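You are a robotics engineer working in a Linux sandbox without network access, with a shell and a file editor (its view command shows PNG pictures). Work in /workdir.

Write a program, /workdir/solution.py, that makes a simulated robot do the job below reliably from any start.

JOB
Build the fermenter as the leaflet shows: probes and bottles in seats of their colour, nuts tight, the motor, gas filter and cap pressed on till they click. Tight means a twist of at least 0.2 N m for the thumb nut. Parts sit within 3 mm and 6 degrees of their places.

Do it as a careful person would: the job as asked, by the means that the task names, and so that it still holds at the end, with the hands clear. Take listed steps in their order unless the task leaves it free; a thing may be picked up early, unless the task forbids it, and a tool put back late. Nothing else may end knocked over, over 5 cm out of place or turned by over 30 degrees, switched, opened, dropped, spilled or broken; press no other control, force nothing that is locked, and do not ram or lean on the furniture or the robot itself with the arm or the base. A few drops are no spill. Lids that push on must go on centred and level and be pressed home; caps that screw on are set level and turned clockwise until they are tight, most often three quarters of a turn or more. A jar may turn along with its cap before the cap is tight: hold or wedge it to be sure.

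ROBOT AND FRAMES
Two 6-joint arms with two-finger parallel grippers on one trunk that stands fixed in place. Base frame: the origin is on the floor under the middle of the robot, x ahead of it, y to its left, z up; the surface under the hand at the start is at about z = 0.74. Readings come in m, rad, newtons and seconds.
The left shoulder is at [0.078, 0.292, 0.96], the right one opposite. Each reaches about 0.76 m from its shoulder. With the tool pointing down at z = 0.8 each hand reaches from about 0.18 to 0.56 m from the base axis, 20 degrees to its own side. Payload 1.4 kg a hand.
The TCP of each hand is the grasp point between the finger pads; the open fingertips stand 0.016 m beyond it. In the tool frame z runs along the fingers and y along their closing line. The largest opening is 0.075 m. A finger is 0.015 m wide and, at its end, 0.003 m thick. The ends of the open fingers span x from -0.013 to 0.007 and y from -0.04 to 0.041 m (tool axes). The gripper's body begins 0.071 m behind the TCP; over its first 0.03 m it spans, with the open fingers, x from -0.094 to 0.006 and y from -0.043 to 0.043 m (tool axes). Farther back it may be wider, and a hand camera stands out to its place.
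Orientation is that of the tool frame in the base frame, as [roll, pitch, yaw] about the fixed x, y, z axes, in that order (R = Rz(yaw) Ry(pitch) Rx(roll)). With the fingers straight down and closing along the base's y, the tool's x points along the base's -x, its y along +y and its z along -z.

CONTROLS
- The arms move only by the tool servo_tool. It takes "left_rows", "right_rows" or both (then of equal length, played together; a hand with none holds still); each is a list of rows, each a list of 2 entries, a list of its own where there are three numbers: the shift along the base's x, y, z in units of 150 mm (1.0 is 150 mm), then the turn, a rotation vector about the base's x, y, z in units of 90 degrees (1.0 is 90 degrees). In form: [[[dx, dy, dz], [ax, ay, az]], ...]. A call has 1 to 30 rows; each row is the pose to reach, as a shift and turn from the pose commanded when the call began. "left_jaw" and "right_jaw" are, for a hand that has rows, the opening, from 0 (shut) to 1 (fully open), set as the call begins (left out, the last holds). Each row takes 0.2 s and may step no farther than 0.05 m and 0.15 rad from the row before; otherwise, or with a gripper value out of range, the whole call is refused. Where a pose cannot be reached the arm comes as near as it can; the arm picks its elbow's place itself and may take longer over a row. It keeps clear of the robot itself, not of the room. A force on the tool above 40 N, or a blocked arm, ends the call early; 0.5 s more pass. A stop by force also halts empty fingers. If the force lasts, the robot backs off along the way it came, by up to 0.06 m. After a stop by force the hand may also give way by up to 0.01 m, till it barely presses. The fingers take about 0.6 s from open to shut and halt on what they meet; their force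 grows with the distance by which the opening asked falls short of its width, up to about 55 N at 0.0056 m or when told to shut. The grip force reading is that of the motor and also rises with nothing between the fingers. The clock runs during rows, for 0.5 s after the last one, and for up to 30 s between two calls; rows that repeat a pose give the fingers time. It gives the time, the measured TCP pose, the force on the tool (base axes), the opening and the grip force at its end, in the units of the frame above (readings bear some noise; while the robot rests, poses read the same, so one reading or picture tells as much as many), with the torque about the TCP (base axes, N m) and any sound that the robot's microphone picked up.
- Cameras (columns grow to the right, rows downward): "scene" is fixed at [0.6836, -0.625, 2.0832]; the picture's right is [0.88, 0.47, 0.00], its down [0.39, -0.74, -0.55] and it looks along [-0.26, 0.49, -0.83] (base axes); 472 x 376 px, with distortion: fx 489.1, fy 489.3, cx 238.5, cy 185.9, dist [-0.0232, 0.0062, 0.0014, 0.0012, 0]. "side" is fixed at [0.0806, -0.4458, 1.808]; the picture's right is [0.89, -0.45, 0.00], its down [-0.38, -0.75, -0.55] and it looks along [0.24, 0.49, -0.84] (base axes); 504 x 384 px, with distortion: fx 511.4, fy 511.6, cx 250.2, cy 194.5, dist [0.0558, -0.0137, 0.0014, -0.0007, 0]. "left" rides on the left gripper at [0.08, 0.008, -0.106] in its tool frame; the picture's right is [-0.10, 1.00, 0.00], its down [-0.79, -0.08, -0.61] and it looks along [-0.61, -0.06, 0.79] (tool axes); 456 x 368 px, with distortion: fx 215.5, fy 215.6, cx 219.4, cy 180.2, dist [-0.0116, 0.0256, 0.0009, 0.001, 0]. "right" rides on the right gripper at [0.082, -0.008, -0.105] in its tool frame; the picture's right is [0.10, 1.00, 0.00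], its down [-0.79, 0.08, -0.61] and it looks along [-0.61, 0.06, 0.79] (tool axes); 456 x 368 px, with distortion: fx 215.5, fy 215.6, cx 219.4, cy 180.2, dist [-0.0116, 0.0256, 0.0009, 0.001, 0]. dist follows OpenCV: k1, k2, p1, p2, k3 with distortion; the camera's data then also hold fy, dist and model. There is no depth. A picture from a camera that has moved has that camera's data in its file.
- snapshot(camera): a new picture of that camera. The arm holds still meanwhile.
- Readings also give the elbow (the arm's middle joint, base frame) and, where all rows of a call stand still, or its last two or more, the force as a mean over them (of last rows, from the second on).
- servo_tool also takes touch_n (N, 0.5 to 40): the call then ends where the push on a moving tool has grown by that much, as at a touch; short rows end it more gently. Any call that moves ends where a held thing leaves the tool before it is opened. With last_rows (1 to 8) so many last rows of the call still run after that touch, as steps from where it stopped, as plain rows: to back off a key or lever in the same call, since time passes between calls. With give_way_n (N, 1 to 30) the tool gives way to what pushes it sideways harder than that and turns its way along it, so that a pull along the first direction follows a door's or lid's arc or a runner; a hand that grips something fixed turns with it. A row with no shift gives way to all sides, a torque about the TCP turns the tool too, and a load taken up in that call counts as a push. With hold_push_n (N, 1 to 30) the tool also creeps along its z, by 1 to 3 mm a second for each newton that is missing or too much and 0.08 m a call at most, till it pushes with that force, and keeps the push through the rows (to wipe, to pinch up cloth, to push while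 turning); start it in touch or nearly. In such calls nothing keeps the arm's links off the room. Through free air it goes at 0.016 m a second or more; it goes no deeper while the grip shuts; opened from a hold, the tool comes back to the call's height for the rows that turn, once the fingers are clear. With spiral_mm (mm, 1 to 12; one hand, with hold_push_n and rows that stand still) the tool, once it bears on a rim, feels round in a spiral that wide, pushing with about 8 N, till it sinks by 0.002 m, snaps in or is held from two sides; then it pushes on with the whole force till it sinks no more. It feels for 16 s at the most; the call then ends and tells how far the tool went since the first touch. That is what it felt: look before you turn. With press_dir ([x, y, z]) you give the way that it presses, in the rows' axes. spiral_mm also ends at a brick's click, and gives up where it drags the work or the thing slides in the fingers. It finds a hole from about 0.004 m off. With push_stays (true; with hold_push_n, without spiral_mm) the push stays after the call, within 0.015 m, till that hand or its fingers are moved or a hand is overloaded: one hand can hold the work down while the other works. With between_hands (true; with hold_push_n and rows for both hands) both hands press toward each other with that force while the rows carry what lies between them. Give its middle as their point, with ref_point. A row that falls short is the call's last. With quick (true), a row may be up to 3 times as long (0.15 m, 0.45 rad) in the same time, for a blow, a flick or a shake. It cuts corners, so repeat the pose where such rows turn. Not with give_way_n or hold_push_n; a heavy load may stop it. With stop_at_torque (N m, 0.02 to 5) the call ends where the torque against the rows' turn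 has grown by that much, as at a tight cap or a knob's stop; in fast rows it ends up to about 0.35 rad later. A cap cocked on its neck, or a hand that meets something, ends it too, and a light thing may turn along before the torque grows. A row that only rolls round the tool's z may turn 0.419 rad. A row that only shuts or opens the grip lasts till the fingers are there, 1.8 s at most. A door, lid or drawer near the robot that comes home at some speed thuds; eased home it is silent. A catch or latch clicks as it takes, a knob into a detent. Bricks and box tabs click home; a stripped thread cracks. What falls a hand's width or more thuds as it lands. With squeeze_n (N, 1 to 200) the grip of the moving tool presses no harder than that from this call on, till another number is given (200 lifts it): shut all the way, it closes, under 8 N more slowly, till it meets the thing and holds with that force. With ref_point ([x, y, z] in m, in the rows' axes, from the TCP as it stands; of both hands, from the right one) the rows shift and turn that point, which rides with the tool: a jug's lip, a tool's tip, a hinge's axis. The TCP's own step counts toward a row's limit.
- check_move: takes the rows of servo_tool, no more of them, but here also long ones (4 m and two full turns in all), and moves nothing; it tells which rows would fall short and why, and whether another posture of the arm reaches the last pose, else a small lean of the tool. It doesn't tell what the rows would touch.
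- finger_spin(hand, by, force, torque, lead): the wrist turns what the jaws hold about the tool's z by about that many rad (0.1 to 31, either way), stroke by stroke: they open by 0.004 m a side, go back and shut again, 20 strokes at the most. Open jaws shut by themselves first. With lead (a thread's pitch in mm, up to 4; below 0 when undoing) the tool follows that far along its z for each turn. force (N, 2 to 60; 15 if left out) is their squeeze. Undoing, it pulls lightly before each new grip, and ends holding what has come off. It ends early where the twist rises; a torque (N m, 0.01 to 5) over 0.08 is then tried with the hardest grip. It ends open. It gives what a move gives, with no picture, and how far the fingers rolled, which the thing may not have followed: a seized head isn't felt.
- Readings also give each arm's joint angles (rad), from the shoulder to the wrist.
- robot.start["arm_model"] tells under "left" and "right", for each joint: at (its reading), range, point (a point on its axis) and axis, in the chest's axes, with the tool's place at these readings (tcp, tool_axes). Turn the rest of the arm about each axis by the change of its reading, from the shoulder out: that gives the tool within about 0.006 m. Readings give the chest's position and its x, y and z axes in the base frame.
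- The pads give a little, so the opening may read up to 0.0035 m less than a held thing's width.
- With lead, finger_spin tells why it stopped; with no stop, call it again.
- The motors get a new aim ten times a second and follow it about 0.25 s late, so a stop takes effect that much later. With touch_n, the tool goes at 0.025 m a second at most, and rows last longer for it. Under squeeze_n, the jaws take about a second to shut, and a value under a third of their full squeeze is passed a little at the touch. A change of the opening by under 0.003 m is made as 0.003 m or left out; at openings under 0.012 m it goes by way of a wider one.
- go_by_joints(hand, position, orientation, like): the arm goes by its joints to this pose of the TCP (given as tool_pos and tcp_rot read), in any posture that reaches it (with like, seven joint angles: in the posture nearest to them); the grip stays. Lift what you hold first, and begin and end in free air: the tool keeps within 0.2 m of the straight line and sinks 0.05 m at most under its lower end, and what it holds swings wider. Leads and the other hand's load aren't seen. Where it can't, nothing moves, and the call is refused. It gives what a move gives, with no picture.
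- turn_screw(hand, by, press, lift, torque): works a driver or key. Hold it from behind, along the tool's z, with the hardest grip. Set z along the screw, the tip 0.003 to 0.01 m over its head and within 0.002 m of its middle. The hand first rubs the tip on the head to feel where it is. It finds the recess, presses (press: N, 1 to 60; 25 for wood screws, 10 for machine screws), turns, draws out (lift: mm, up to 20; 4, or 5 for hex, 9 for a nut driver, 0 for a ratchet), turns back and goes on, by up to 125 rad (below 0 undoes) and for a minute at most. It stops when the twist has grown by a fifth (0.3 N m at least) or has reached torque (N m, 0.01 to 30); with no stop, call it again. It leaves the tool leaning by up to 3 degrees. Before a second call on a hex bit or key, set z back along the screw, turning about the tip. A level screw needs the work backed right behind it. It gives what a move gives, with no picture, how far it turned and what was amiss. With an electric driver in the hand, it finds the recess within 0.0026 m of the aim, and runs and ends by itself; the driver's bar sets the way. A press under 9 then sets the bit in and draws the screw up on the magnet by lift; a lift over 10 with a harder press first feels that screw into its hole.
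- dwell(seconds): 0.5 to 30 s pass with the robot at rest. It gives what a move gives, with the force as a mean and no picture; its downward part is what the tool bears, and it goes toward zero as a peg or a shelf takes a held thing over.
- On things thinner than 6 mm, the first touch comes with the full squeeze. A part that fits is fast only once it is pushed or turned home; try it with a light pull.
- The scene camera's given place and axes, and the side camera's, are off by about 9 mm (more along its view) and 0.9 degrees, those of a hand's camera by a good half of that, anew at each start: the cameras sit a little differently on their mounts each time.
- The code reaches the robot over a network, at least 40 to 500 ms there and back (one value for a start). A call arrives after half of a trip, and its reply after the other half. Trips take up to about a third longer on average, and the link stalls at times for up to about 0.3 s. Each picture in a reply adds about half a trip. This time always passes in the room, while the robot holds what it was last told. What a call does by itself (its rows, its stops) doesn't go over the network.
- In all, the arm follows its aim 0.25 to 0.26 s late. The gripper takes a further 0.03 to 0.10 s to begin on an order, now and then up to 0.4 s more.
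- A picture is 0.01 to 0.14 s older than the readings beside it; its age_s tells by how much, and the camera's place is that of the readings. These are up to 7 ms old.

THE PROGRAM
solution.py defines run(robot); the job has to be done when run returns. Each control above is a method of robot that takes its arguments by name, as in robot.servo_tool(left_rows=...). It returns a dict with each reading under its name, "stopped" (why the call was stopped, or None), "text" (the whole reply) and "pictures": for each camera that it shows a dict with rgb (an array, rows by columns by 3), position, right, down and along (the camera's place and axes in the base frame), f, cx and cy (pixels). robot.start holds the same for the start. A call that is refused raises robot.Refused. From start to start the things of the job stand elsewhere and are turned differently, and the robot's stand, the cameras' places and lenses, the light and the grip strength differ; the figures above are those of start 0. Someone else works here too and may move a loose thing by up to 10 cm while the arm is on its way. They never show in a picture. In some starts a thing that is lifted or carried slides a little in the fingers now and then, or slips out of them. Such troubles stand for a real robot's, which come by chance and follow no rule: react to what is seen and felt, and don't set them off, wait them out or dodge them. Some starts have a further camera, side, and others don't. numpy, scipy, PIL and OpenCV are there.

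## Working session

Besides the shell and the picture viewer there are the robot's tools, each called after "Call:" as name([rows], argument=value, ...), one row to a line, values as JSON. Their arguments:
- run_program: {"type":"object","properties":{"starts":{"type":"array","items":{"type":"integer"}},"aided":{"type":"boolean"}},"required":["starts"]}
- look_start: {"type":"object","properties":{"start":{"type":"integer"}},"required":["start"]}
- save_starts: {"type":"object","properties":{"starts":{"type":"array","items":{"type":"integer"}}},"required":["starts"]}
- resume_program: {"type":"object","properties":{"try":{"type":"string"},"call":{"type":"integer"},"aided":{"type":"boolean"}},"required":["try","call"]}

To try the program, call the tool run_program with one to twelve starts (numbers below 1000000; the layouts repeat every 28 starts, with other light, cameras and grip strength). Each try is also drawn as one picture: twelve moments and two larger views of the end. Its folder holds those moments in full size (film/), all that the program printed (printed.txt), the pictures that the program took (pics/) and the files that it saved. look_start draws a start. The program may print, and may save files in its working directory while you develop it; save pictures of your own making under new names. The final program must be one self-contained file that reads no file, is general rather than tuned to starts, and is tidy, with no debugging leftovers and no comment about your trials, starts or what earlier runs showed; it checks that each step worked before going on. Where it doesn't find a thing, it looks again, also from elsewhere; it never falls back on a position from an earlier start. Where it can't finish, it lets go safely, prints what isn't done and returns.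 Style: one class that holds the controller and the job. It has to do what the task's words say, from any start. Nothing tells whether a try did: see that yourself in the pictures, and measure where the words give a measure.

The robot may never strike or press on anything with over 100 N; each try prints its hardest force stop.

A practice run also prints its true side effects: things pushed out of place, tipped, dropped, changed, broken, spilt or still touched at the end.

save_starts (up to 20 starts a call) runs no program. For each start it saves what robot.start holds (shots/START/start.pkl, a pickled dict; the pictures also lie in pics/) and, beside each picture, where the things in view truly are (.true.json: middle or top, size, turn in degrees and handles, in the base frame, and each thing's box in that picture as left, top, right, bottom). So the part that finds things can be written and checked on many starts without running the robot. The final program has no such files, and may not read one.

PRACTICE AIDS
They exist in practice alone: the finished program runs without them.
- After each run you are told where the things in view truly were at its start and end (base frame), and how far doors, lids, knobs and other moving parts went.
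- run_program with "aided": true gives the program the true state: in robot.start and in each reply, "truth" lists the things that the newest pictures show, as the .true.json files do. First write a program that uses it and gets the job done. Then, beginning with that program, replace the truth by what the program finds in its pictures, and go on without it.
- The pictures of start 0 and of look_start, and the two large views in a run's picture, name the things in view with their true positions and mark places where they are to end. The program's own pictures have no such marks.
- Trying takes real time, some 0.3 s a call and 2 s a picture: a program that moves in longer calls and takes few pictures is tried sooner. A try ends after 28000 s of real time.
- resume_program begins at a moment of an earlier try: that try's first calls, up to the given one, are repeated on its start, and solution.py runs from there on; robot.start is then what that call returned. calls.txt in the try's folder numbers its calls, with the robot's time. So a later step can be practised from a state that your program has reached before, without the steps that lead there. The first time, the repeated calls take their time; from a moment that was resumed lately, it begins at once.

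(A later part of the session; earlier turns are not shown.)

Call:
run_program(starts=[1060,1061,1062,1063,1064,1065,1066,1067,1068,1069,1070,1071], aided=false)

```text
start 1060: the program ran to its end; ended at 1636 s after 862 calls; force stops 0; side effects: none; picture: runs/044_start1060/film.png
truly, at the start (base frame, m): culture vessel middle [0.508, 0.273, 0.792], turned -107.0 degrees; baffle cage middle [0.645, 0.468, 0.784], turned -102.0 degrees; sealing ring middle [0.345, 0.277, 0.748], turned -82.0 degrees; fermenter head middle [0.357, 0.456, 0.755], turned 178.0 degrees; stirrer middle [0.272, -0.142, 0.812], turned 66.0 degrees; blue acidity probe middle [0.531, -0.288, 0.83], turned -90.0 degrees; yellow temperature probe middle [0.531, -0.198, 0.83], turned -90.0 degrees; black sampling tube middle [0.531, -0.378, 0.823], turned -90.0 degrees; green gas tube middle [0.531, -0.243, 0.827], turned -90.0 degrees; red condenser middle [0.531, -0.333, 0.886], turned -90.0 degrees; acid bottle middle [0.274, -0.275, 0.778], turned 54.0 degrees; alkali bottle middle [0.683, -0.333, 0.778], turned 109.0 degrees; inoculum vial middle [0.587, -0.054, 0.772], turned 107.0 degrees; thumb nut middle [0.648, -0.262, 0.749], turned 141.0 degrees; thumb nut middle [0.395, -0.358, 0.749], turned 40.0 degrees; thumb nut middle [0.427, -0.294, 0.749], turned -144.0 degrees
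truly, at the end (base frame, m): culture vessel middle [0.43, 0.049, 0.807], turned -168.0 degrees; baffle cage middle [0.431, 0.049, 0.804], turned 180.0 degrees; sealing ring middle [0.43, 0.048, 0.856], turned -97.0 degrees; fermenter head middle [0.444, 0.049, 0.879], turned -90.0 degrees; stirrer middle [0.43, 0.049, 0.854], turned 95.0 degrees; blue acidity probe middle [0.402, 0.071, 0.856], turned -90.0 degrees; yellow temperature probe middle [0.401, 0.028, 0.856], turned -59.0 degrees; black sampling tube middle [0.442, 0.015, 0.849], turned -45.0 degrees; green gas tube middle [0.442, 0.083, 0.853], turned -31.0 degrees; red condenser middle [0.467, 0.049, 0.912], turned -75.0 degrees; acid bottle middle [0.486, 0.16, 0.793], turned 82.0 degrees; alkali bottle middle [0.486, -0.06, 0.793], turned 110.0 degrees; inoculum vial middle [0.365, -0.063, 0.787], turned 109.0 degrees; thumb nut middle [0.404, -0.023, 0.883], turned 140.0 degrees; thumb nut middle [0.404, 0.123, 0.883], turned 75.0 degrees; thumb nut middle [0.509, 0.05, 0.883], turned 180.0 degrees
The fermenter is built.

start 1061: the program ran to its end; ended at 1833 s after 860 calls; force stops 0; side effects: none; picture: runs/044_start1061/film.png
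truly, at the start (base frame, m): culture vessel middle [0.482, 0.286, 0.792], turned -22.0 degrees; baffle cage middle [0.534, 0.495, 0.784], turned 90.0 degrees; sealing ring middle [0.268, 0.277, 0.748], turned -89.0 degrees; fermenter head middle [0.293, 0.442, 0.755], turned -176.0 degrees; stirrer middle [0.405, -0.22, 0.812], turned -100.0 degrees; blue acidity probe middle [0.481, -0.288, 0.83], turned -90.0 degrees; yellow temperature probe middle [0.481, -0.198, 0.83], turned -90.0 degrees; black sampling tube middle [0.481, -0.378, 0.823], turned -90.0 degrees; green gas tube middle [0.481, -0.243, 0.827], turned -90.0 degrees; red condenser middle [0.481, -0.333, 0.886], turned -90.0 degrees; acid bottle middle [0.582, -0.31, 0.778], turned -30.0 degrees; alkali bottle middle [0.574, -0.418, 0.778], turned -11.0 degrees; inoculum vial middle [0.304, -0.314, 0.772], turned 94.0 degrees; thumb nut middle [0.252, 0.018, 0.749], turned 0.0 degrees; thumb nut middle [0.381, -0.279, 0.749], turned -4.0 degrees; thumb nut middle [0.327, -0.254, 0.749], turned 120.0 degrees
truly, at the end (base frame, m): culture vessel middle [0.381, 0.05, 0.807], turned -82.0 degrees; baffle cage middle [0.381, 0.052, 0.804], turned 28.0 degrees; sealing ring middle [0.382, 0.049, 0.856], turned -105.0 degrees; fermenter head middle [0.394, 0.05, 0.879], turned -90.0 degrees; stirrer middle [0.38, 0.05, 0.854], turned -70.0 degrees; blue acidity probe middle [0.351, 0.071, 0.856], turned -90.0 degrees; yellow temperature probe middle [0.351, 0.029, 0.856], turned -59.0 degrees; black sampling tube middle [0.392, 0.016, 0.849], turned -31.0 degrees; green gas tube middle [0.391, 0.084, 0.853], turned -45.0 degrees; red condenser middle [0.417, 0.05, 0.912], turned 0.0 degrees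; acid bottle middle [0.436, 0.161, 0.793], turned 75.0 degrees; alkali bottle middle [0.435, -0.06, 0.793], turned 19.0 degrees; inoculum vial middle [0.315, -0.064, 0.787], turned 34.0 degrees; thumb nut middle [0.459, 0.05, 0.883], turned -39.0 degrees; thumb nut middle [0.354, -0.023, 0.883], turned 106.0 degrees; thumb nut middle [0.354, 0.123, 0.883], turned 64.0 degrees
The fermenter is built.

start 1062: the program ran to its end; ended at 1596 s after 841 calls; force stops 0; side effects: none; picture: runs/044_start1062/film.png
truly, at the start (base frame, m): culture vessel middle [0.489, 0.37, 0.792], turned -84.0 degrees; baffle cage middle [0.6, 0.562, 0.784], turned -56.0 degrees; sealing ring middle [0.263, 0.397, 0.748], turned -99.0 degrees; fermenter head middle [0.338, 0.593, 0.755], turned -6.0 degrees; stirrer middle [0.561, -0.135, 0.812], turned -78.0 degrees; blue acidity probe middle [0.481, -0.188, 0.83], turned -90.0 degrees; yellow temperature probe middle [0.481, -0.098, 0.83], turned -90.0 degrees; black sampling tube middle [0.481, -0.278, 0.823], turned -90.0 degrees; green gas tube middle [0.481, -0.143, 0.827], turned -90.0 degrees; red condenser middle [0.481, -0.233, 0.886], turned -90.0 degrees; acid bottle middle [0.307, -0.071, 0.778], turned 73.0 degrees; alkali bottle middle [0.323, -0.185, 0.778], turned -128.0 degrees; inoculum vial middle [0.419, -0.421, 0.772], turned -13.0 degrees; thumb nut middle [0.373, -0.042, 0.749], turned -87.0 degrees; thumb nut middle [0.221, -0.229, 0.749], turned -3.0 degrees; thumb nut middle [0.391, -0.103, 0.749], turned 94.0 degrees
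truly, at the end (base frame, m): culture vessel middle [0.381, 0.149, 0.807], turned -161.0 degrees; baffle cage middle [0.381, 0.15, 0.804], turned -101.0 degrees; sealing ring middle [0.381, 0.148, 0.856], turned -114.0 degrees; fermenter head middle [0.394, 0.15, 0.879], turned -90.0 degrees; stirrer middle [0.38, 0.151, 0.854], turned -2.0 degrees; blue acidity probe middle [0.352, 0.171, 0.856], turned -76.0 degrees; yellow temperature probe middle [0.352, 0.13, 0.856], turned -60.0 degrees; black sampling tube middle [0.392, 0.116, 0.849], turned 0.0 degrees; green gas tube middle [0.392, 0.184, 0.853], turned -120.0 degrees; red condenser middle [0.417, 0.151, 0.912], turned -59.0 degrees; acid bottle middle [0.436, 0.261, 0.793], turned 133.0 degrees; alkali bottle middle [0.436, 0.04, 0.793], turned -113.0 degrees; inoculum vial middle [0.315, 0.037, 0.787], turned -177.0 degrees; thumb nut middle [0.354, 0.077, 0.883], turned -120.0 degrees; thumb nut middle [0.354, 0.223, 0.883], turned 62.0 degrees; thumb nut middle [0.459, 0.15, 0.883], turned 111.0 degrees
The fermenter is built.

start 1063: the program ran to its end; ended at 1817 s after 817 calls; force stops 0; side effects: none; picture: runs/044_start1063/film.png
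truly, at the start (base frame, m): culture vessel middle [0.474, 0.375, 0.792], turned 167.0 degrees; baffle cage middle [0.458, 0.646, 0.784], turned 73.0 degrees; sealing ring middle [0.285, 0.407, 0.748], turned -105.0 degrees; fermenter head middle [0.244, 0.606, 0.755], turned 104.0 degrees; stirrer middle [0.499, -0.052, 0.812], turned -142.0 degrees; blue acidity probe middle [0.431, -0.188, 0.83], turned -90.0 degrees; yellow temperature probe middle [0.431, -0.098, 0.83], turned -90.0 degrees; black sampling tube middle [0.431, -0.278, 0.823], turned -90.0 degrees; green gas tube middle [0.431, -0.143, 0.827], turned -90.0 degrees; red condenser middle [0.431, -0.233, 0.886], turned -90.0 degrees; acid bottle middle [0.3, -0.106, 0.778], turned -97.0 degrees; alkali bottle middle [0.226, -0.327, 0.778], turned 76.0 degrees; inoculum vial middle [0.323, -0.277, 0.772], turned -83.0 degrees; thumb nut middle [0.334, -0.048, 0.749], turned 143.0 degrees; thumb nut middle [0.176, 0.092, 0.749], turned -102.0 degrees; thumb nut middle [0.235, -0.091, 0.749], turned 170.0 degrees
truly, at the end (base frame, m): culture vessel middle [0.33, 0.151, 0.807], turned 91.0 degrees; baffle cage middle [0.329, 0.151, 0.804], turned -50.0 degrees; sealing ring middle [0.33, 0.152, 0.856], turned 179.0 degrees; fermenter head middle [0.344, 0.151, 0.879], turned -90.0 degrees; stirrer middle [0.33, 0.151, 0.854], turned -128.0 degrees; blue acidity probe middle [0.302, 0.171, 0.856], turned -61.0 degrees; yellow temperature probe middle [0.301, 0.13, 0.856], turned -75.0 degrees; black sampling tube middle [0.342, 0.117, 0.849], turned -76.0 degrees; green gas tube middle [0.342, 0.184, 0.853], turned -45.0 degrees; red condenser middle [0.367, 0.151, 0.912], turned -61.0 degrees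; acid bottle middle [0.387, 0.259, 0.793], turned -37.0 degrees; alkali bottle middle [0.385, 0.04, 0.793], turned 62.0 degrees; inoculum vial middle [0.266, 0.036, 0.787], turned 127.0 degrees; thumb nut middle [0.409, 0.15, 0.883], turned 178.0 degrees; thumb nut middle [0.304, 0.223, 0.883], turned -12.0 degrees; thumb nut middle [0.304, 0.077, 0.883], turned 169.0 degrees
nut: it is not where it was
The fermenter is built.

start 1064: the program ran to its end; ended at 1696 s after 780 calls; force stops 0; side effects: none; picture: runs/044_start1064/film.png
truly, at the start (base frame, m): culture vessel middle [0.447, 0.425, 0.792], turned -85.0 degrees; baffle cage middle [0.528, 0.635, 0.784], turned 178.0 degrees; sealing ring middle [0.282, 0.447, 0.748], turned -102.0 degrees; fermenter head middle [0.351, 0.723, 0.755], turned 177.0 degrees; stirrer middle [0.256, -0.122, 0.812], turned 76.0 degrees; blue acidity probe middle [0.481, -0.138, 0.83], turned -90.0 degrees; yellow temperature probe middle [0.481, -0.048, 0.83], turned -90.0 degrees; black sampling tube middle [0.481, -0.228, 0.823], turned -90.0 degrees; green gas tube middle [0.481, -0.093, 0.827], turned -90.0 degrees; red condenser middle [0.481, -0.183, 0.886], turned -90.0 degrees; acid bottle middle [0.394, -0.255, 0.778], turned -55.0 degrees; alkali bottle middle [0.347, -0.189, 0.778], turned -173.0 degrees; inoculum vial middle [0.3, -0.053, 0.772], turned -94.0 degrees; thumb nut middle [0.389, -0.009, 0.749], turned -164.0 degrees; thumb nut middle [0.273, -0.011, 0.749], turned 180.0 degrees; thumb nut middle [0.219, -0.237, 0.749], turned -95.0 degrees
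truly, at the end (base frame, m): culture vessel middle [0.381, 0.2, 0.807], turned -133.0 degrees; baffle cage middle [0.38, 0.201, 0.804], turned 118.0 degrees; sealing ring middle [0.381, 0.199, 0.856], turned -102.0 degrees; fermenter head middle [0.394, 0.2, 0.879], turned -90.0 degrees; stirrer middle [0.38, 0.201, 0.854], turned 122.0 degrees; blue acidity probe middle [0.352, 0.221, 0.856], turned -61.0 degrees; yellow temperature probe middle [0.351, 0.179, 0.856], turned 14.0 degrees; black sampling tube middle [0.392, 0.166, 0.849], turned -16.0 degrees; green gas tube middle [0.392, 0.234, 0.853], turned 16.0 degrees; red condenser middle [0.417, 0.2, 0.912], turned -59.0 degrees; acid bottle middle [0.436, 0.31, 0.793], turned -40.0 degrees; alkali bottle middle [0.436, 0.089, 0.793], turned -143.0 degrees; inoculum vial middle [0.315, 0.086, 0.787], turned -64.0 degrees; thumb nut middle [0.459, 0.2, 0.883], turned -133.0 degrees; thumb nut middle [0.354, 0.273, 0.883], turned -113.0 degrees; thumb nut middle [0.354, 0.127, 0.883], turned -124.0 degrees
vessel: it is not where it was
The fermenter is built.

start 1065: the program ran to its end; ended at 1591 s after 794 calls; force stops 0; side effects: none; picture: runs/044_start1065/film.png
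truly, at the start (base frame, m): culture vessel middle [0.499, 0.446, 0.792], turned -151.0 degrees; baffle cage middle [0.497, 0.604, 0.784], turned -101.0 degrees; sealing ring middle [0.249, 0.385, 0.748], turned -91.0 degrees; fermenter head middle [0.281, 0.553, 0.755], turned -176.0 degrees; stirrer middle [0.343, -0.023, 0.812], turned -168.0 degrees; blue acidity probe middle [0.481, -0.188, 0.83], turned -90.0 degrees; yellow temperature probe middle [0.481, -0.098, 0.83], turned -90.0 degrees; black sampling tube middle [0.481, -0.278, 0.823], turned -90.0 degrees; green gas tube middle [0.481, -0.143, 0.827], turned -90.0 degrees; red condenser middle [0.481, -0.233, 0.886], turned -90.0 degrees; acid bottle middle [0.389, -0.128, 0.778], turned 41.0 degrees; alkali bottle middle [0.618, -0.233, 0.778], turned 96.0 degrees; inoculum vial middle [0.271, -0.216, 0.772], turned 88.0 degrees; thumb nut middle [0.289, -0.168, 0.749], turned -127.0 degrees; thumb nut middle [0.223, -0.004, 0.749], turned 132.0 degrees; thumb nut middle [0.588, -0.3, 0.749], turned -123.0 degrees
truly, at the end (base frame, m): culture vessel middle [0.381, 0.149, 0.807], turned 118.0 degrees; baffle cage middle [0.381, 0.15, 0.804], turned 140.0 degrees; sealing ring middle [0.381, 0.149, 0.856], turned -75.0 degrees; fermenter head middle [0.394, 0.15, 0.879], turned -90.0 degrees; stirrer middle [0.38, 0.15, 0.854], turned -138.0 degrees; blue acidity probe middle [0.352, 0.171, 0.856], turned -61.0 degrees; yellow temperature probe middle [0.352, 0.129, 0.856], turned -58.0 degrees; black sampling tube middle [0.392, 0.116, 0.849], turned -45.0 degrees; green gas tube middle [0.392, 0.184, 0.853], turned -42.0 degrees; red condenser middle [0.416, 0.15, 0.912], turned -45.0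 degrees; acid bottle middle [0.436, 0.26, 0.793], turned 72.0 degrees; alkali bottle middle [0.435, 0.04, 0.793], turned 96.0 degrees; inoculum vial middle [0.315, 0.037, 0.787], turned -152.0 degrees; thumb nut middle [0.459, 0.15, 0.883], turned -146.0 degrees; thumb nut middle [0.354, 0.223, 0.883], turned -111.0 degrees; thumb nut middle [0.354, 0.077, 0.883], turned 121.0 degrees
The fermenter is built.

start 1066: the program ran to its end; ended at 1355 s after 596 calls; force stops 0; side effects: none; picture: runs/044_start1066/film.png
truly, at the start (base frame, m): culture vessel middle [0.487, 0.347, 0.792], turned 0.0 degrees; baffle cage middle [0.62, 0.384, 0.784], turned -89.0 degrees; sealing ring middle [0.324, 0.268, 0.748], turned -91.0 degrees; fermenter head middle [0.43, 0.539, 0.755], turned -99.0 degrees; stirrer middle [0.608, -0.188, 0.812], turned 63.0 degrees; blue acidity probe middle [0.531, -0.288, 0.83], turned -90.0 degrees; yellow temperature probe middle [0.531, -0.198, 0.83], turned -90.0 degrees; black sampling tube middle [0.531, -0.378, 0.823], turned -90.0 degrees; green gas tube middle [0.531, -0.243, 0.827], turned -90.0 degrees; red condenser middle [0.531, -0.333, 0.886], turned -90.0 degrees; acid bottle middle [0.291, -0.305, 0.778], turned 18.0 degrees; alkali bottle middle [0.323, -0.151, 0.778], turned -174.0 degrees; inoculum vial middle [0.453, -0.158, 0.772], turned 44.0 degrees; thumb nut middle [0.358, -0.338, 0.749], turned 178.0 degrees; thumb nut middle [0.605, -0.327, 0.749], turned -30.0 degrees; thumb nut middle [0.275, -0.018, 0.749], turned -116.0 degrees
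truly, at the end (base frame, m): culture vessel middle [0.431, 0.05, 0.807], turned -61.0 degrees; baffle cage middle [0.431, 0.049, 0.804], turned -134.0 degrees; sealing ring middle [0.43, 0.05, 0.856], turned -151.0 degrees; fermenter head middle [0.444, 0.049, 0.879], turned -90.0 degrees; stirrer middle [0.608, -0.188, 0.812], turned 63.0 degrees; blue acidity probe middle [0.531, -0.288, 0.83], turned -90.0 degrees; yellow temperature probe middle [0.606, -0.497, 0.749], turned -104.0 degrees; black sampling tube middle [0.531, -0.378, 0.823], turned -90.0 degrees; green gas tube middle [0.531, -0.243, 0.827], turned -90.0 degrees; red condenser middle [0.531, -0.333, 0.886], turned -90.0 degrees; acid bottle middle [0.291, -0.305, 0.778], turned 18.0 degrees; alkali bottle middle [0.323, -0.151, 0.778], turned -174.0 degrees; inoculum vial middle [0.453, -0.158, 0.772], turned 44.0 degrees; thumb nut middle [0.509, 0.05, 0.884], turned 179.0 degrees; thumb nut middle [0.603, -0.337, 0.752], turned -21.0 degrees; thumb nut middle [0.404, 0.123, 0.885], turned -66.0 degrees
nut: it would not go in
nut: there is no place for the yellow probe
nut: there is no place for the yellow probe
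nut: there is no place for the yellow probe
nut: there is no place for the yellow probe
nut: there is no place for the yellow probe
nut: there is no place for the yellow probe
nut: there is no place for the yellow probe
Stopped: gave up on the nut
Not done: nut, stirrer, yellow probe, green tube, black tube, blue probe, motor, condenser, cap, filter, acid bottle, alkali bottle, vial

start 1067: the program ran to its end; ended at 1701 s after 793 calls; force stops 0; side effects: none; picture: runs/044_start1067/film.png
truly, at the start (base frame, m): culture vessel middle [0.451, 0.312, 0.792], turned -94.0 degrees; baffle cage middle [0.654, 0.393, 0.784], turned 46.0 degrees; sealing ring middle [0.251, 0.277, 0.748], turned -91.0 degrees; fermenter head middle [0.342, 0.495, 0.755], turned -155.0 degrees; stirrer middle [0.531, -0.095, 0.812], turned -7.0 degrees; blue acidity probe middle [0.481, -0.288, 0.83], turned -90.0 degrees; yellow temperature probe middle [0.481, -0.198, 0.83], turned -90.0 degrees; black sampling tube middle [0.481, -0.378, 0.823], turned -90.0 degrees; green gas tube middle [0.481, -0.243, 0.827], turned -90.0 degrees; red condenser middle [0.481, -0.333, 0.886], turned -90.0 degrees; acid bottle middle [0.345, -0.217, 0.778], turned -15.0 degrees; alkali bottle middle [0.588, -0.374, 0.778], turned 67.0 degrees; inoculum vial middle [0.528, -0.011, 0.772], turned -175.0 degrees; thumb nut middle [0.311, -0.375, 0.749], turned 180.0 degrees; thumb nut middle [0.214, 0.047, 0.749], turned -164.0 degrees; thumb nut middle [0.237, -0.067, 0.749], turned 0.0 degrees
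truly, at the end (base frame, m): culture vessel middle [0.382, 0.05, 0.807], turned -170.0 degrees; baffle cage middle [0.382, 0.051, 0.804], turned -32.0 degrees; sealing ring middle [0.382, 0.049, 0.856], turned -76.0 degrees; fermenter head middle [0.394, 0.05, 0.879], turned -90.0 degrees; stirrer middle [0.38, 0.05, 0.854], turned 9.0 degrees; blue acidity probe middle [0.352, 0.071, 0.856], turned -91.0 degrees; yellow temperature probe middle [0.352, 0.029, 0.856], turned -60.0 degrees; black sampling tube middle [0.392, 0.016, 0.849], turned -46.0 degrees; green gas tube middle [0.392, 0.084, 0.853], turned -45.0 degrees; red condenser middle [0.417, 0.05, 0.912], turned -9.0 degrees; acid bottle middle [0.436, 0.16, 0.793], turned 0.0 degrees; alkali bottle middle [0.435, -0.06, 0.793], turned 67.0 degrees; inoculum vial middle [0.315, -0.063, 0.787], turned -175.0 degrees; thumb nut middle [0.354, 0.123, 0.883], turned -95.0 degrees; thumb nut middle [0.354, -0.023, 0.883], turned 89.0 degrees; thumb nut middle [0.459, 0.05, 0.883], turned -14.0 degrees
The fermenter is built.

start 1068: the program ran to its end; ended at 1691 s after 866 calls; force stops 0; side effects: none; picture: runs/044_start1068/film.png
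truly, at the start (base frame, m): culture vessel middle [0.489, 0.331, 0.792], turned -120.0 degrees; baffle cage middle [0.493, 0.497, 0.784], turned 39.0 degrees; sealing ring middle [0.296, 0.349, 0.748], turned -86.0 degrees; fermenter head middle [0.301, 0.543, 0.755], turned 71.0 degrees; stirrer middle [0.529, -0.026, 0.812], turned -62.0 degrees; blue acidity probe middle [0.481, -0.238, 0.83], turned -90.0 degrees; yellow temperature probe middle [0.481, -0.148, 0.83], turned -90.0 degrees; black sampling tube middle [0.481, -0.328, 0.823], turned -90.0 degrees; green gas tube middle [0.481, -0.193, 0.827], turned -90.0 degrees; red condenser middle [0.481, -0.283, 0.886], turned -90.0 degrees; acid bottle middle [0.378, -0.365, 0.778], turned -60.0 degrees; alkali bottle middle [0.57, -0.167, 0.778], turned 56.0 degrees; inoculum vial middle [0.227, -0.32, 0.772], turned -15.0 degrees; thumb nut middle [0.361, -0.168, 0.749], turned -84.0 degrees; thumb nut middle [0.314, -0.308, 0.749], turned 108.0 degrees; thumb nut middle [0.207, 0.039, 0.749], turned 129.0 degrees
truly, at the end (base frame, m): culture vessel middle [0.381, 0.099, 0.807], turned 163.0 degrees; baffle cage middle [0.38, 0.098, 0.804], turned 42.0 degrees; sealing ring middle [0.381, 0.098, 0.856], turned -86.0 degrees; fermenter head middle [0.394, 0.1, 0.879], turned -90.0 degrees; stirrer middle [0.381, 0.1, 0.854], turned -31.0 degrees; blue acidity probe middle [0.352, 0.121, 0.856], turned -107.0 degrees; yellow temperature probe middle [0.352, 0.079, 0.856], turned -105.0 degrees; black sampling tube middle [0.393, 0.066, 0.849], turned -60.0 degrees; green gas tube middle [0.392, 0.134, 0.853], turned -16.0 degrees; red condenser middle [0.417, 0.101, 0.912], turned -59.0 degrees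; acid bottle middle [0.436, 0.209, 0.793], turned -60.0 degrees; alkali bottle middle [0.435, -0.01, 0.793], turned 56.0 degrees; inoculum vial middle [0.315, -0.013, 0.787], turned 165.0 degrees; thumb nut middle [0.459, 0.1, 0.883], turned -119.0 degrees; thumb nut middle [0.354, 0.173, 0.883], turned 110.0 degrees; thumb nut middle [0.354, 0.027, 0.883], turned 16.0 degrees
cage: stopped in row 4 (left hand): the held thing left the tool; the commanded pose is now the measured one
The fermenter is built.

start 1069: the program ran to its end; ended at 1725 s after 834 calls; force stops 0; side effects: none; picture: runs/044_start1069/film.png
truly, at the start (base frame, m): culture vessel middle [0.454, 0.294, 0.792], turned -85.0 degrees; baffle cage middle [0.612, 0.344, 0.784], turned 141.0 degrees; sealing ring middle [0.259, 0.324, 0.748], turned -94.0 degrees; fermenter head middle [0.278, 0.523, 0.755], turned -127.0 degrees; stirrer middle [0.512, -0.381, 0.812], turned -19.0 degrees; blue acidity probe middle [0.431, -0.288, 0.83], turned -90.0 degrees; yellow temperature probe middle [0.431, -0.198, 0.83], turned -90.0 degrees; black sampling tube middle [0.431, -0.378, 0.823], turned -90.0 degrees; green gas tube middle [0.431, -0.243, 0.827], turned -90.0 degrees; red condenser middle [0.431, -0.333, 0.886], turned -90.0 degrees; acid bottle middle [0.258, -0.13, 0.778], turned 4.0 degrees; alkali bottle middle [0.572, -0.317, 0.778], turned 139.0 degrees; inoculum vial middle [0.367, -0.386, 0.772], turned 7.0 degrees; thumb nut middle [0.508, -0.26, 0.749], turned -148.0 degrees; thumb nut middle [0.352, -0.186, 0.749], turned 4.0 degrees; thumb nut middle [0.33, -0.26, 0.749], turned 178.0 degrees
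truly, at the end (base frame, m): culture vessel middle [0.332, 0.05, 0.807], turned -160.0 degrees; baffle cage middle [0.332, 0.05, 0.804], turned 21.0 degrees; sealing ring middle [0.331, 0.05, 0.856], turned -109.0 degrees; fermenter head middle [0.344, 0.05, 0.879], turned -90.0 degrees; stirrer middle [0.33, 0.05, 0.854], turned 56.0 degrees; blue acidity probe middle [0.301, 0.072, 0.856], turned 74.0 degrees; yellow temperature probe middle [0.301, 0.03, 0.856], turned -105.0 degrees; black sampling tube middle [0.341, 0.016, 0.849], turned -45.0 degrees; green gas tube middle [0.341, 0.085, 0.853], turned -30.0 degrees; red condenser middle [0.366, 0.05, 0.912], turned 12.0 degrees; acid bottle middle [0.386, 0.16, 0.793], turned 49.0 degrees; alkali bottle middle [0.385, -0.06, 0.793], turned -176.0 degrees; inoculum vial middle [0.265, -0.063, 0.787], turned 67.0 degrees; thumb nut middle [0.304, -0.023, 0.883], turned -33.0 degrees; thumb nut middle [0.409, 0.05, 0.883], turned 9.0 degrees; thumb nut middle [0.304, 0.123, 0.883], turned 132.0 degrees
green tube: it can't be put there as it is held
The fermenter is built.

start 1070: the program ran to its end; ended at 2365 s after 949 calls; force stops 0; side effects: none; picture: runs/044_start1070/film.png
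truly, at the start (base frame, m): culture vessel middle [0.438, 0.307, 0.792], turned -75.0 degrees; baffle cage middle [0.439, 0.462, 0.784], turned -88.0 degrees; sealing ring middle [0.22, 0.291, 0.748], turned -100.0 degrees; fermenter head middle [0.236, 0.481, 0.755], turned 170.0 degrees; stirrer middle [0.266, -0.501, 0.812], turned 166.0 degrees; blue acidity probe middle [0.431, -0.288, 0.83], turned -90.0 degrees; yellow temperature probe middle [0.431, -0.198, 0.83], turned -90.0 degrees; black sampling tube middle [0.431, -0.378, 0.823], turned -90.0 degrees; green gas tube middle [0.431, -0.243, 0.827], turned -90.0 degrees; red condenser middle [0.431, -0.333, 0.886], turned -90.0 degrees; acid bottle middle [0.276, -0.406, 0.778], turned 20.0 degrees; alkali bottle middle [0.33, -0.517, 0.778], turned 161.0 degrees; inoculum vial middle [0.342, -0.238, 0.772], turned -171.0 degrees; thumb nut middle [0.217, -0.259, 0.749], turned 15.0 degrees; thumb nut middle [0.266, -0.14, 0.749], turned 58.0 degrees; thumb nut middle [0.34, -0.189, 0.749], turned 178.0 degrees
truly, at the end (base frame, m): culture vessel middle [0.332, 0.05, 0.807], turned -152.0 degrees; baffle cage middle [0.332, 0.051, 0.804], turned -148.0 degrees; sealing ring middle [0.332, 0.052, 0.856], turned 139.0 degrees; fermenter head middle [0.344, 0.05, 0.879], turned -90.0 degrees; stirrer middle [0.33, 0.05, 0.854], turned -87.0 degrees; blue acidity probe middle [0.302, 0.072, 0.856], turned 14.0 degrees; yellow temperature probe middle [0.302, 0.029, 0.856], turned -105.0 degrees; black sampling tube middle [0.342, 0.016, 0.849], turned -45.0 degrees; green gas tube middle [0.342, 0.085, 0.853], turned -43.0 degrees; red condenser middle [0.367, 0.05, 0.912], turned 18.0 degrees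; acid bottle middle [0.386, 0.16, 0.793], turned 77.0 degrees; alkali bottle middle [0.385, -0.06, 0.793], turned 147.0 degrees; inoculum vial middle [0.422, -0.319, 0.755], turned -72.0 degrees; thumb nut middle [0.304, 0.123, 0.883], turned 164.0 degrees; thumb nut middle [0.304, -0.023, 0.883], turned 63.0 degrees; thumb nut middle [0.409, 0.05, 0.883], turned 166.0 degrees
nut: stopped in row 5 (right hand): the held thing left the tool; the commanded pose is now the measured one
cap: it can't be put there as it is held
acid bottle: stopped in row 9 (right hand): the held thing left the tool; the commanded pose is now the measured one
acid bottle: it does not show in the fingers as it should
vial: it is not where it was
vial: no arm can bring it to its place
vial: no arm can bring it to its place
vial: no arm can bring it to its place
vial: no arm can bring it to its place
vial: no arm can bring it to its place
vial: no arm can bring it to its place
vial: no arm can bring it to its place
Stopped: gave up on the vial
Not done: vial

start 1071: the program ran to its end; ended at 2315 s after 1091 calls; force stops 0; side effects: none; picture: runs/044_start1071/film.png
truly, at the start (base frame, m): culture vessel middle [0.539, 0.449, 0.792], turned -122.0 degrees; baffle cage middle [0.653, 0.65, 0.784], turned 149.0 degrees; sealing ring middle [0.353, 0.476, 0.748], turned -104.0 degrees; fermenter head middle [0.347, 0.749, 0.755], turned -71.0 degrees; stirrer middle [0.409, 0.016, 0.812], turned 19.0 degrees; blue acidity probe middle [0.531, -0.138, 0.83], turned -90.0 degrees; yellow temperature probe middle [0.531, -0.048, 0.83], turned -90.0 degrees; black sampling tube middle [0.531, -0.228, 0.823], turned -90.0 degrees; green gas tube middle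 [0.531, -0.093, 0.827], turned -90.0 degrees; red condenser middle [0.531, -0.183, 0.886], turned -90.0 degrees; acid bottle middle [0.45, -0.214, 0.778], turned 146.0 degrees; alkali bottle middle [0.629, -0.229, 0.778], turned -144.0 degrees; inoculum vial middle [0.325, -0.037, 0.772], turned -61.0 degrees; thumb nut middle [0.26, 0.215, 0.749], turned -177.0 degrees; thumb nut middle [0.576, -0.116, 0.749], turned -50.0 degrees; thumb nut middle [0.305, -0.285, 0.749], turned -178.0 degrees
truly, at the end (base frame, m): culture vessel middle [0.432, 0.2, 0.807], turned 163.0 degrees; baffle cage middle [0.431, 0.199, 0.804], turned 92.0 degrees; sealing ring middle [0.432, 0.2, 0.856], turned 167.0 degrees; fermenter head middle [0.444, 0.2, 0.879], turned -90.0 degrees; stirrer middle [0.43, 0.201, 0.854], turned 35.0 degrees; blue acidity probe middle [0.401, 0.221, 0.856], turned -62.0 degrees; yellow temperature probe middle [0.402, 0.179, 0.856], turned -15.0 degrees; black sampling tube middle [0.442, 0.166, 0.849], turned -134.0 degrees; green gas tube middle [0.442, 0.234, 0.853], turned 31.0 degrees; red condenser middle [0.467, 0.2, 0.912], turned -64.0 degrees; acid bottle middle [0.486, 0.311, 0.793], turned 161.0 degrees; alkali bottle middle [0.485, 0.089, 0.793], turned -126.0 degrees; inoculum vial middle [0.366, 0.087, 0.787], turned -46.0 degrees; thumb nut middle [0.509, 0.2, 0.883], turned -109.0 degrees; thumb nut middle [0.404, 0.127, 0.883], turned -57.0 degrees; thumb nut middle [0.404, 0.273, 0.883], turned -140.0 degrees
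The fermenter is built.
```

```bash
cd /workdir && ls && wc -l src/*.py solution.py && cat runs/044_start1066/printed.txt | head -60 && ls runs/044_start1066 && ls runs/044_start1066/pics | wc -l
```

```text
__pycache__
an2.py
an3.py
an4.py
armfit.py
b2.py
bundle.py
cfg.py
cg.py
cg2.py
cg3.py
cj.py
cl.py
coarse.py
coarse20.pkl
coarse27.pkl
coarse35.pkl
cov.py
cov2.py
cr.py
dev.py
dev2.py
dp.py
e1.py
e2.py
e3.py
e4.py
e5.py
e6.py
e7.py
e8.py
ed.py
endf.py
endm.py
endt.py
ex1.py
ex2.py
ex3.py
ex4.py
ex5.py
ex_base.py
fake.py
falls.py
fin.py
fit20.pkl
fit27.pkl
fit35.pkl
fitfinger.py
fk.sh
fl.py
fl1.txt
fl2.txt
geo.py
hm.py
hm2.py
hm3.py
ih.py
jf.py
jm.py
kfit.py
kin.py
lay.py
leaf.py
lg.py
lr.py
lv.sh
lw.sh
mk.sh
mounts.pkl
mv.py
o1.txt
off.py
old
ov.py
p1.py
p2.py
p3.py
p4.py
p5.py
par.json
par0.json
pics
prog.py
ps.py
pv.py
rc.py
resume.txt
runs
see.py
sg.py
sh.sh
sheet.py
shots
sl.py
sm.py
solution.py
src
st.py
st2.py
start0
su.py
sy.py
t.py
t1.py
t10.py
t11.py
t12.py
t2.py
t3.py
t4.py
t5.py
t6.py
t7.pkl
t7.py
t8.py
t9.py
tab.py
tab2.py
tl.py
tools.py
ts.py
v
vs.py
    21 src/a_head.py
   162 src/b_math.py
    30 src/c_paints.py
   490 src/d_vision.py
   263 src/e_parts.py
   179 src/f_state.py
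   191 src/g_motion.py
   225 src/h_search.py
   688 src/i_job.py
  2249 solution.py
  4498 total
nut: it would not go in
nut: there is no place for the yellow probe
nut: there is no place for the yellow probe
nut: there is no place for the yellow probe
nut: there is no place for the yellow probe
nut: there is no place for the yellow probe
nut: there is no place for the yellow probe
nut: there is no place for the yellow probe
Stopped: gave up on the nut
Not done: nut, stirrer, yellow probe, green tube, black tube, blue probe, motor, condenser, cap, filter, acid bottle, alkali bottle, vial
calls.txt
film
film.png
pics
printed.txt
solution.py
190
```

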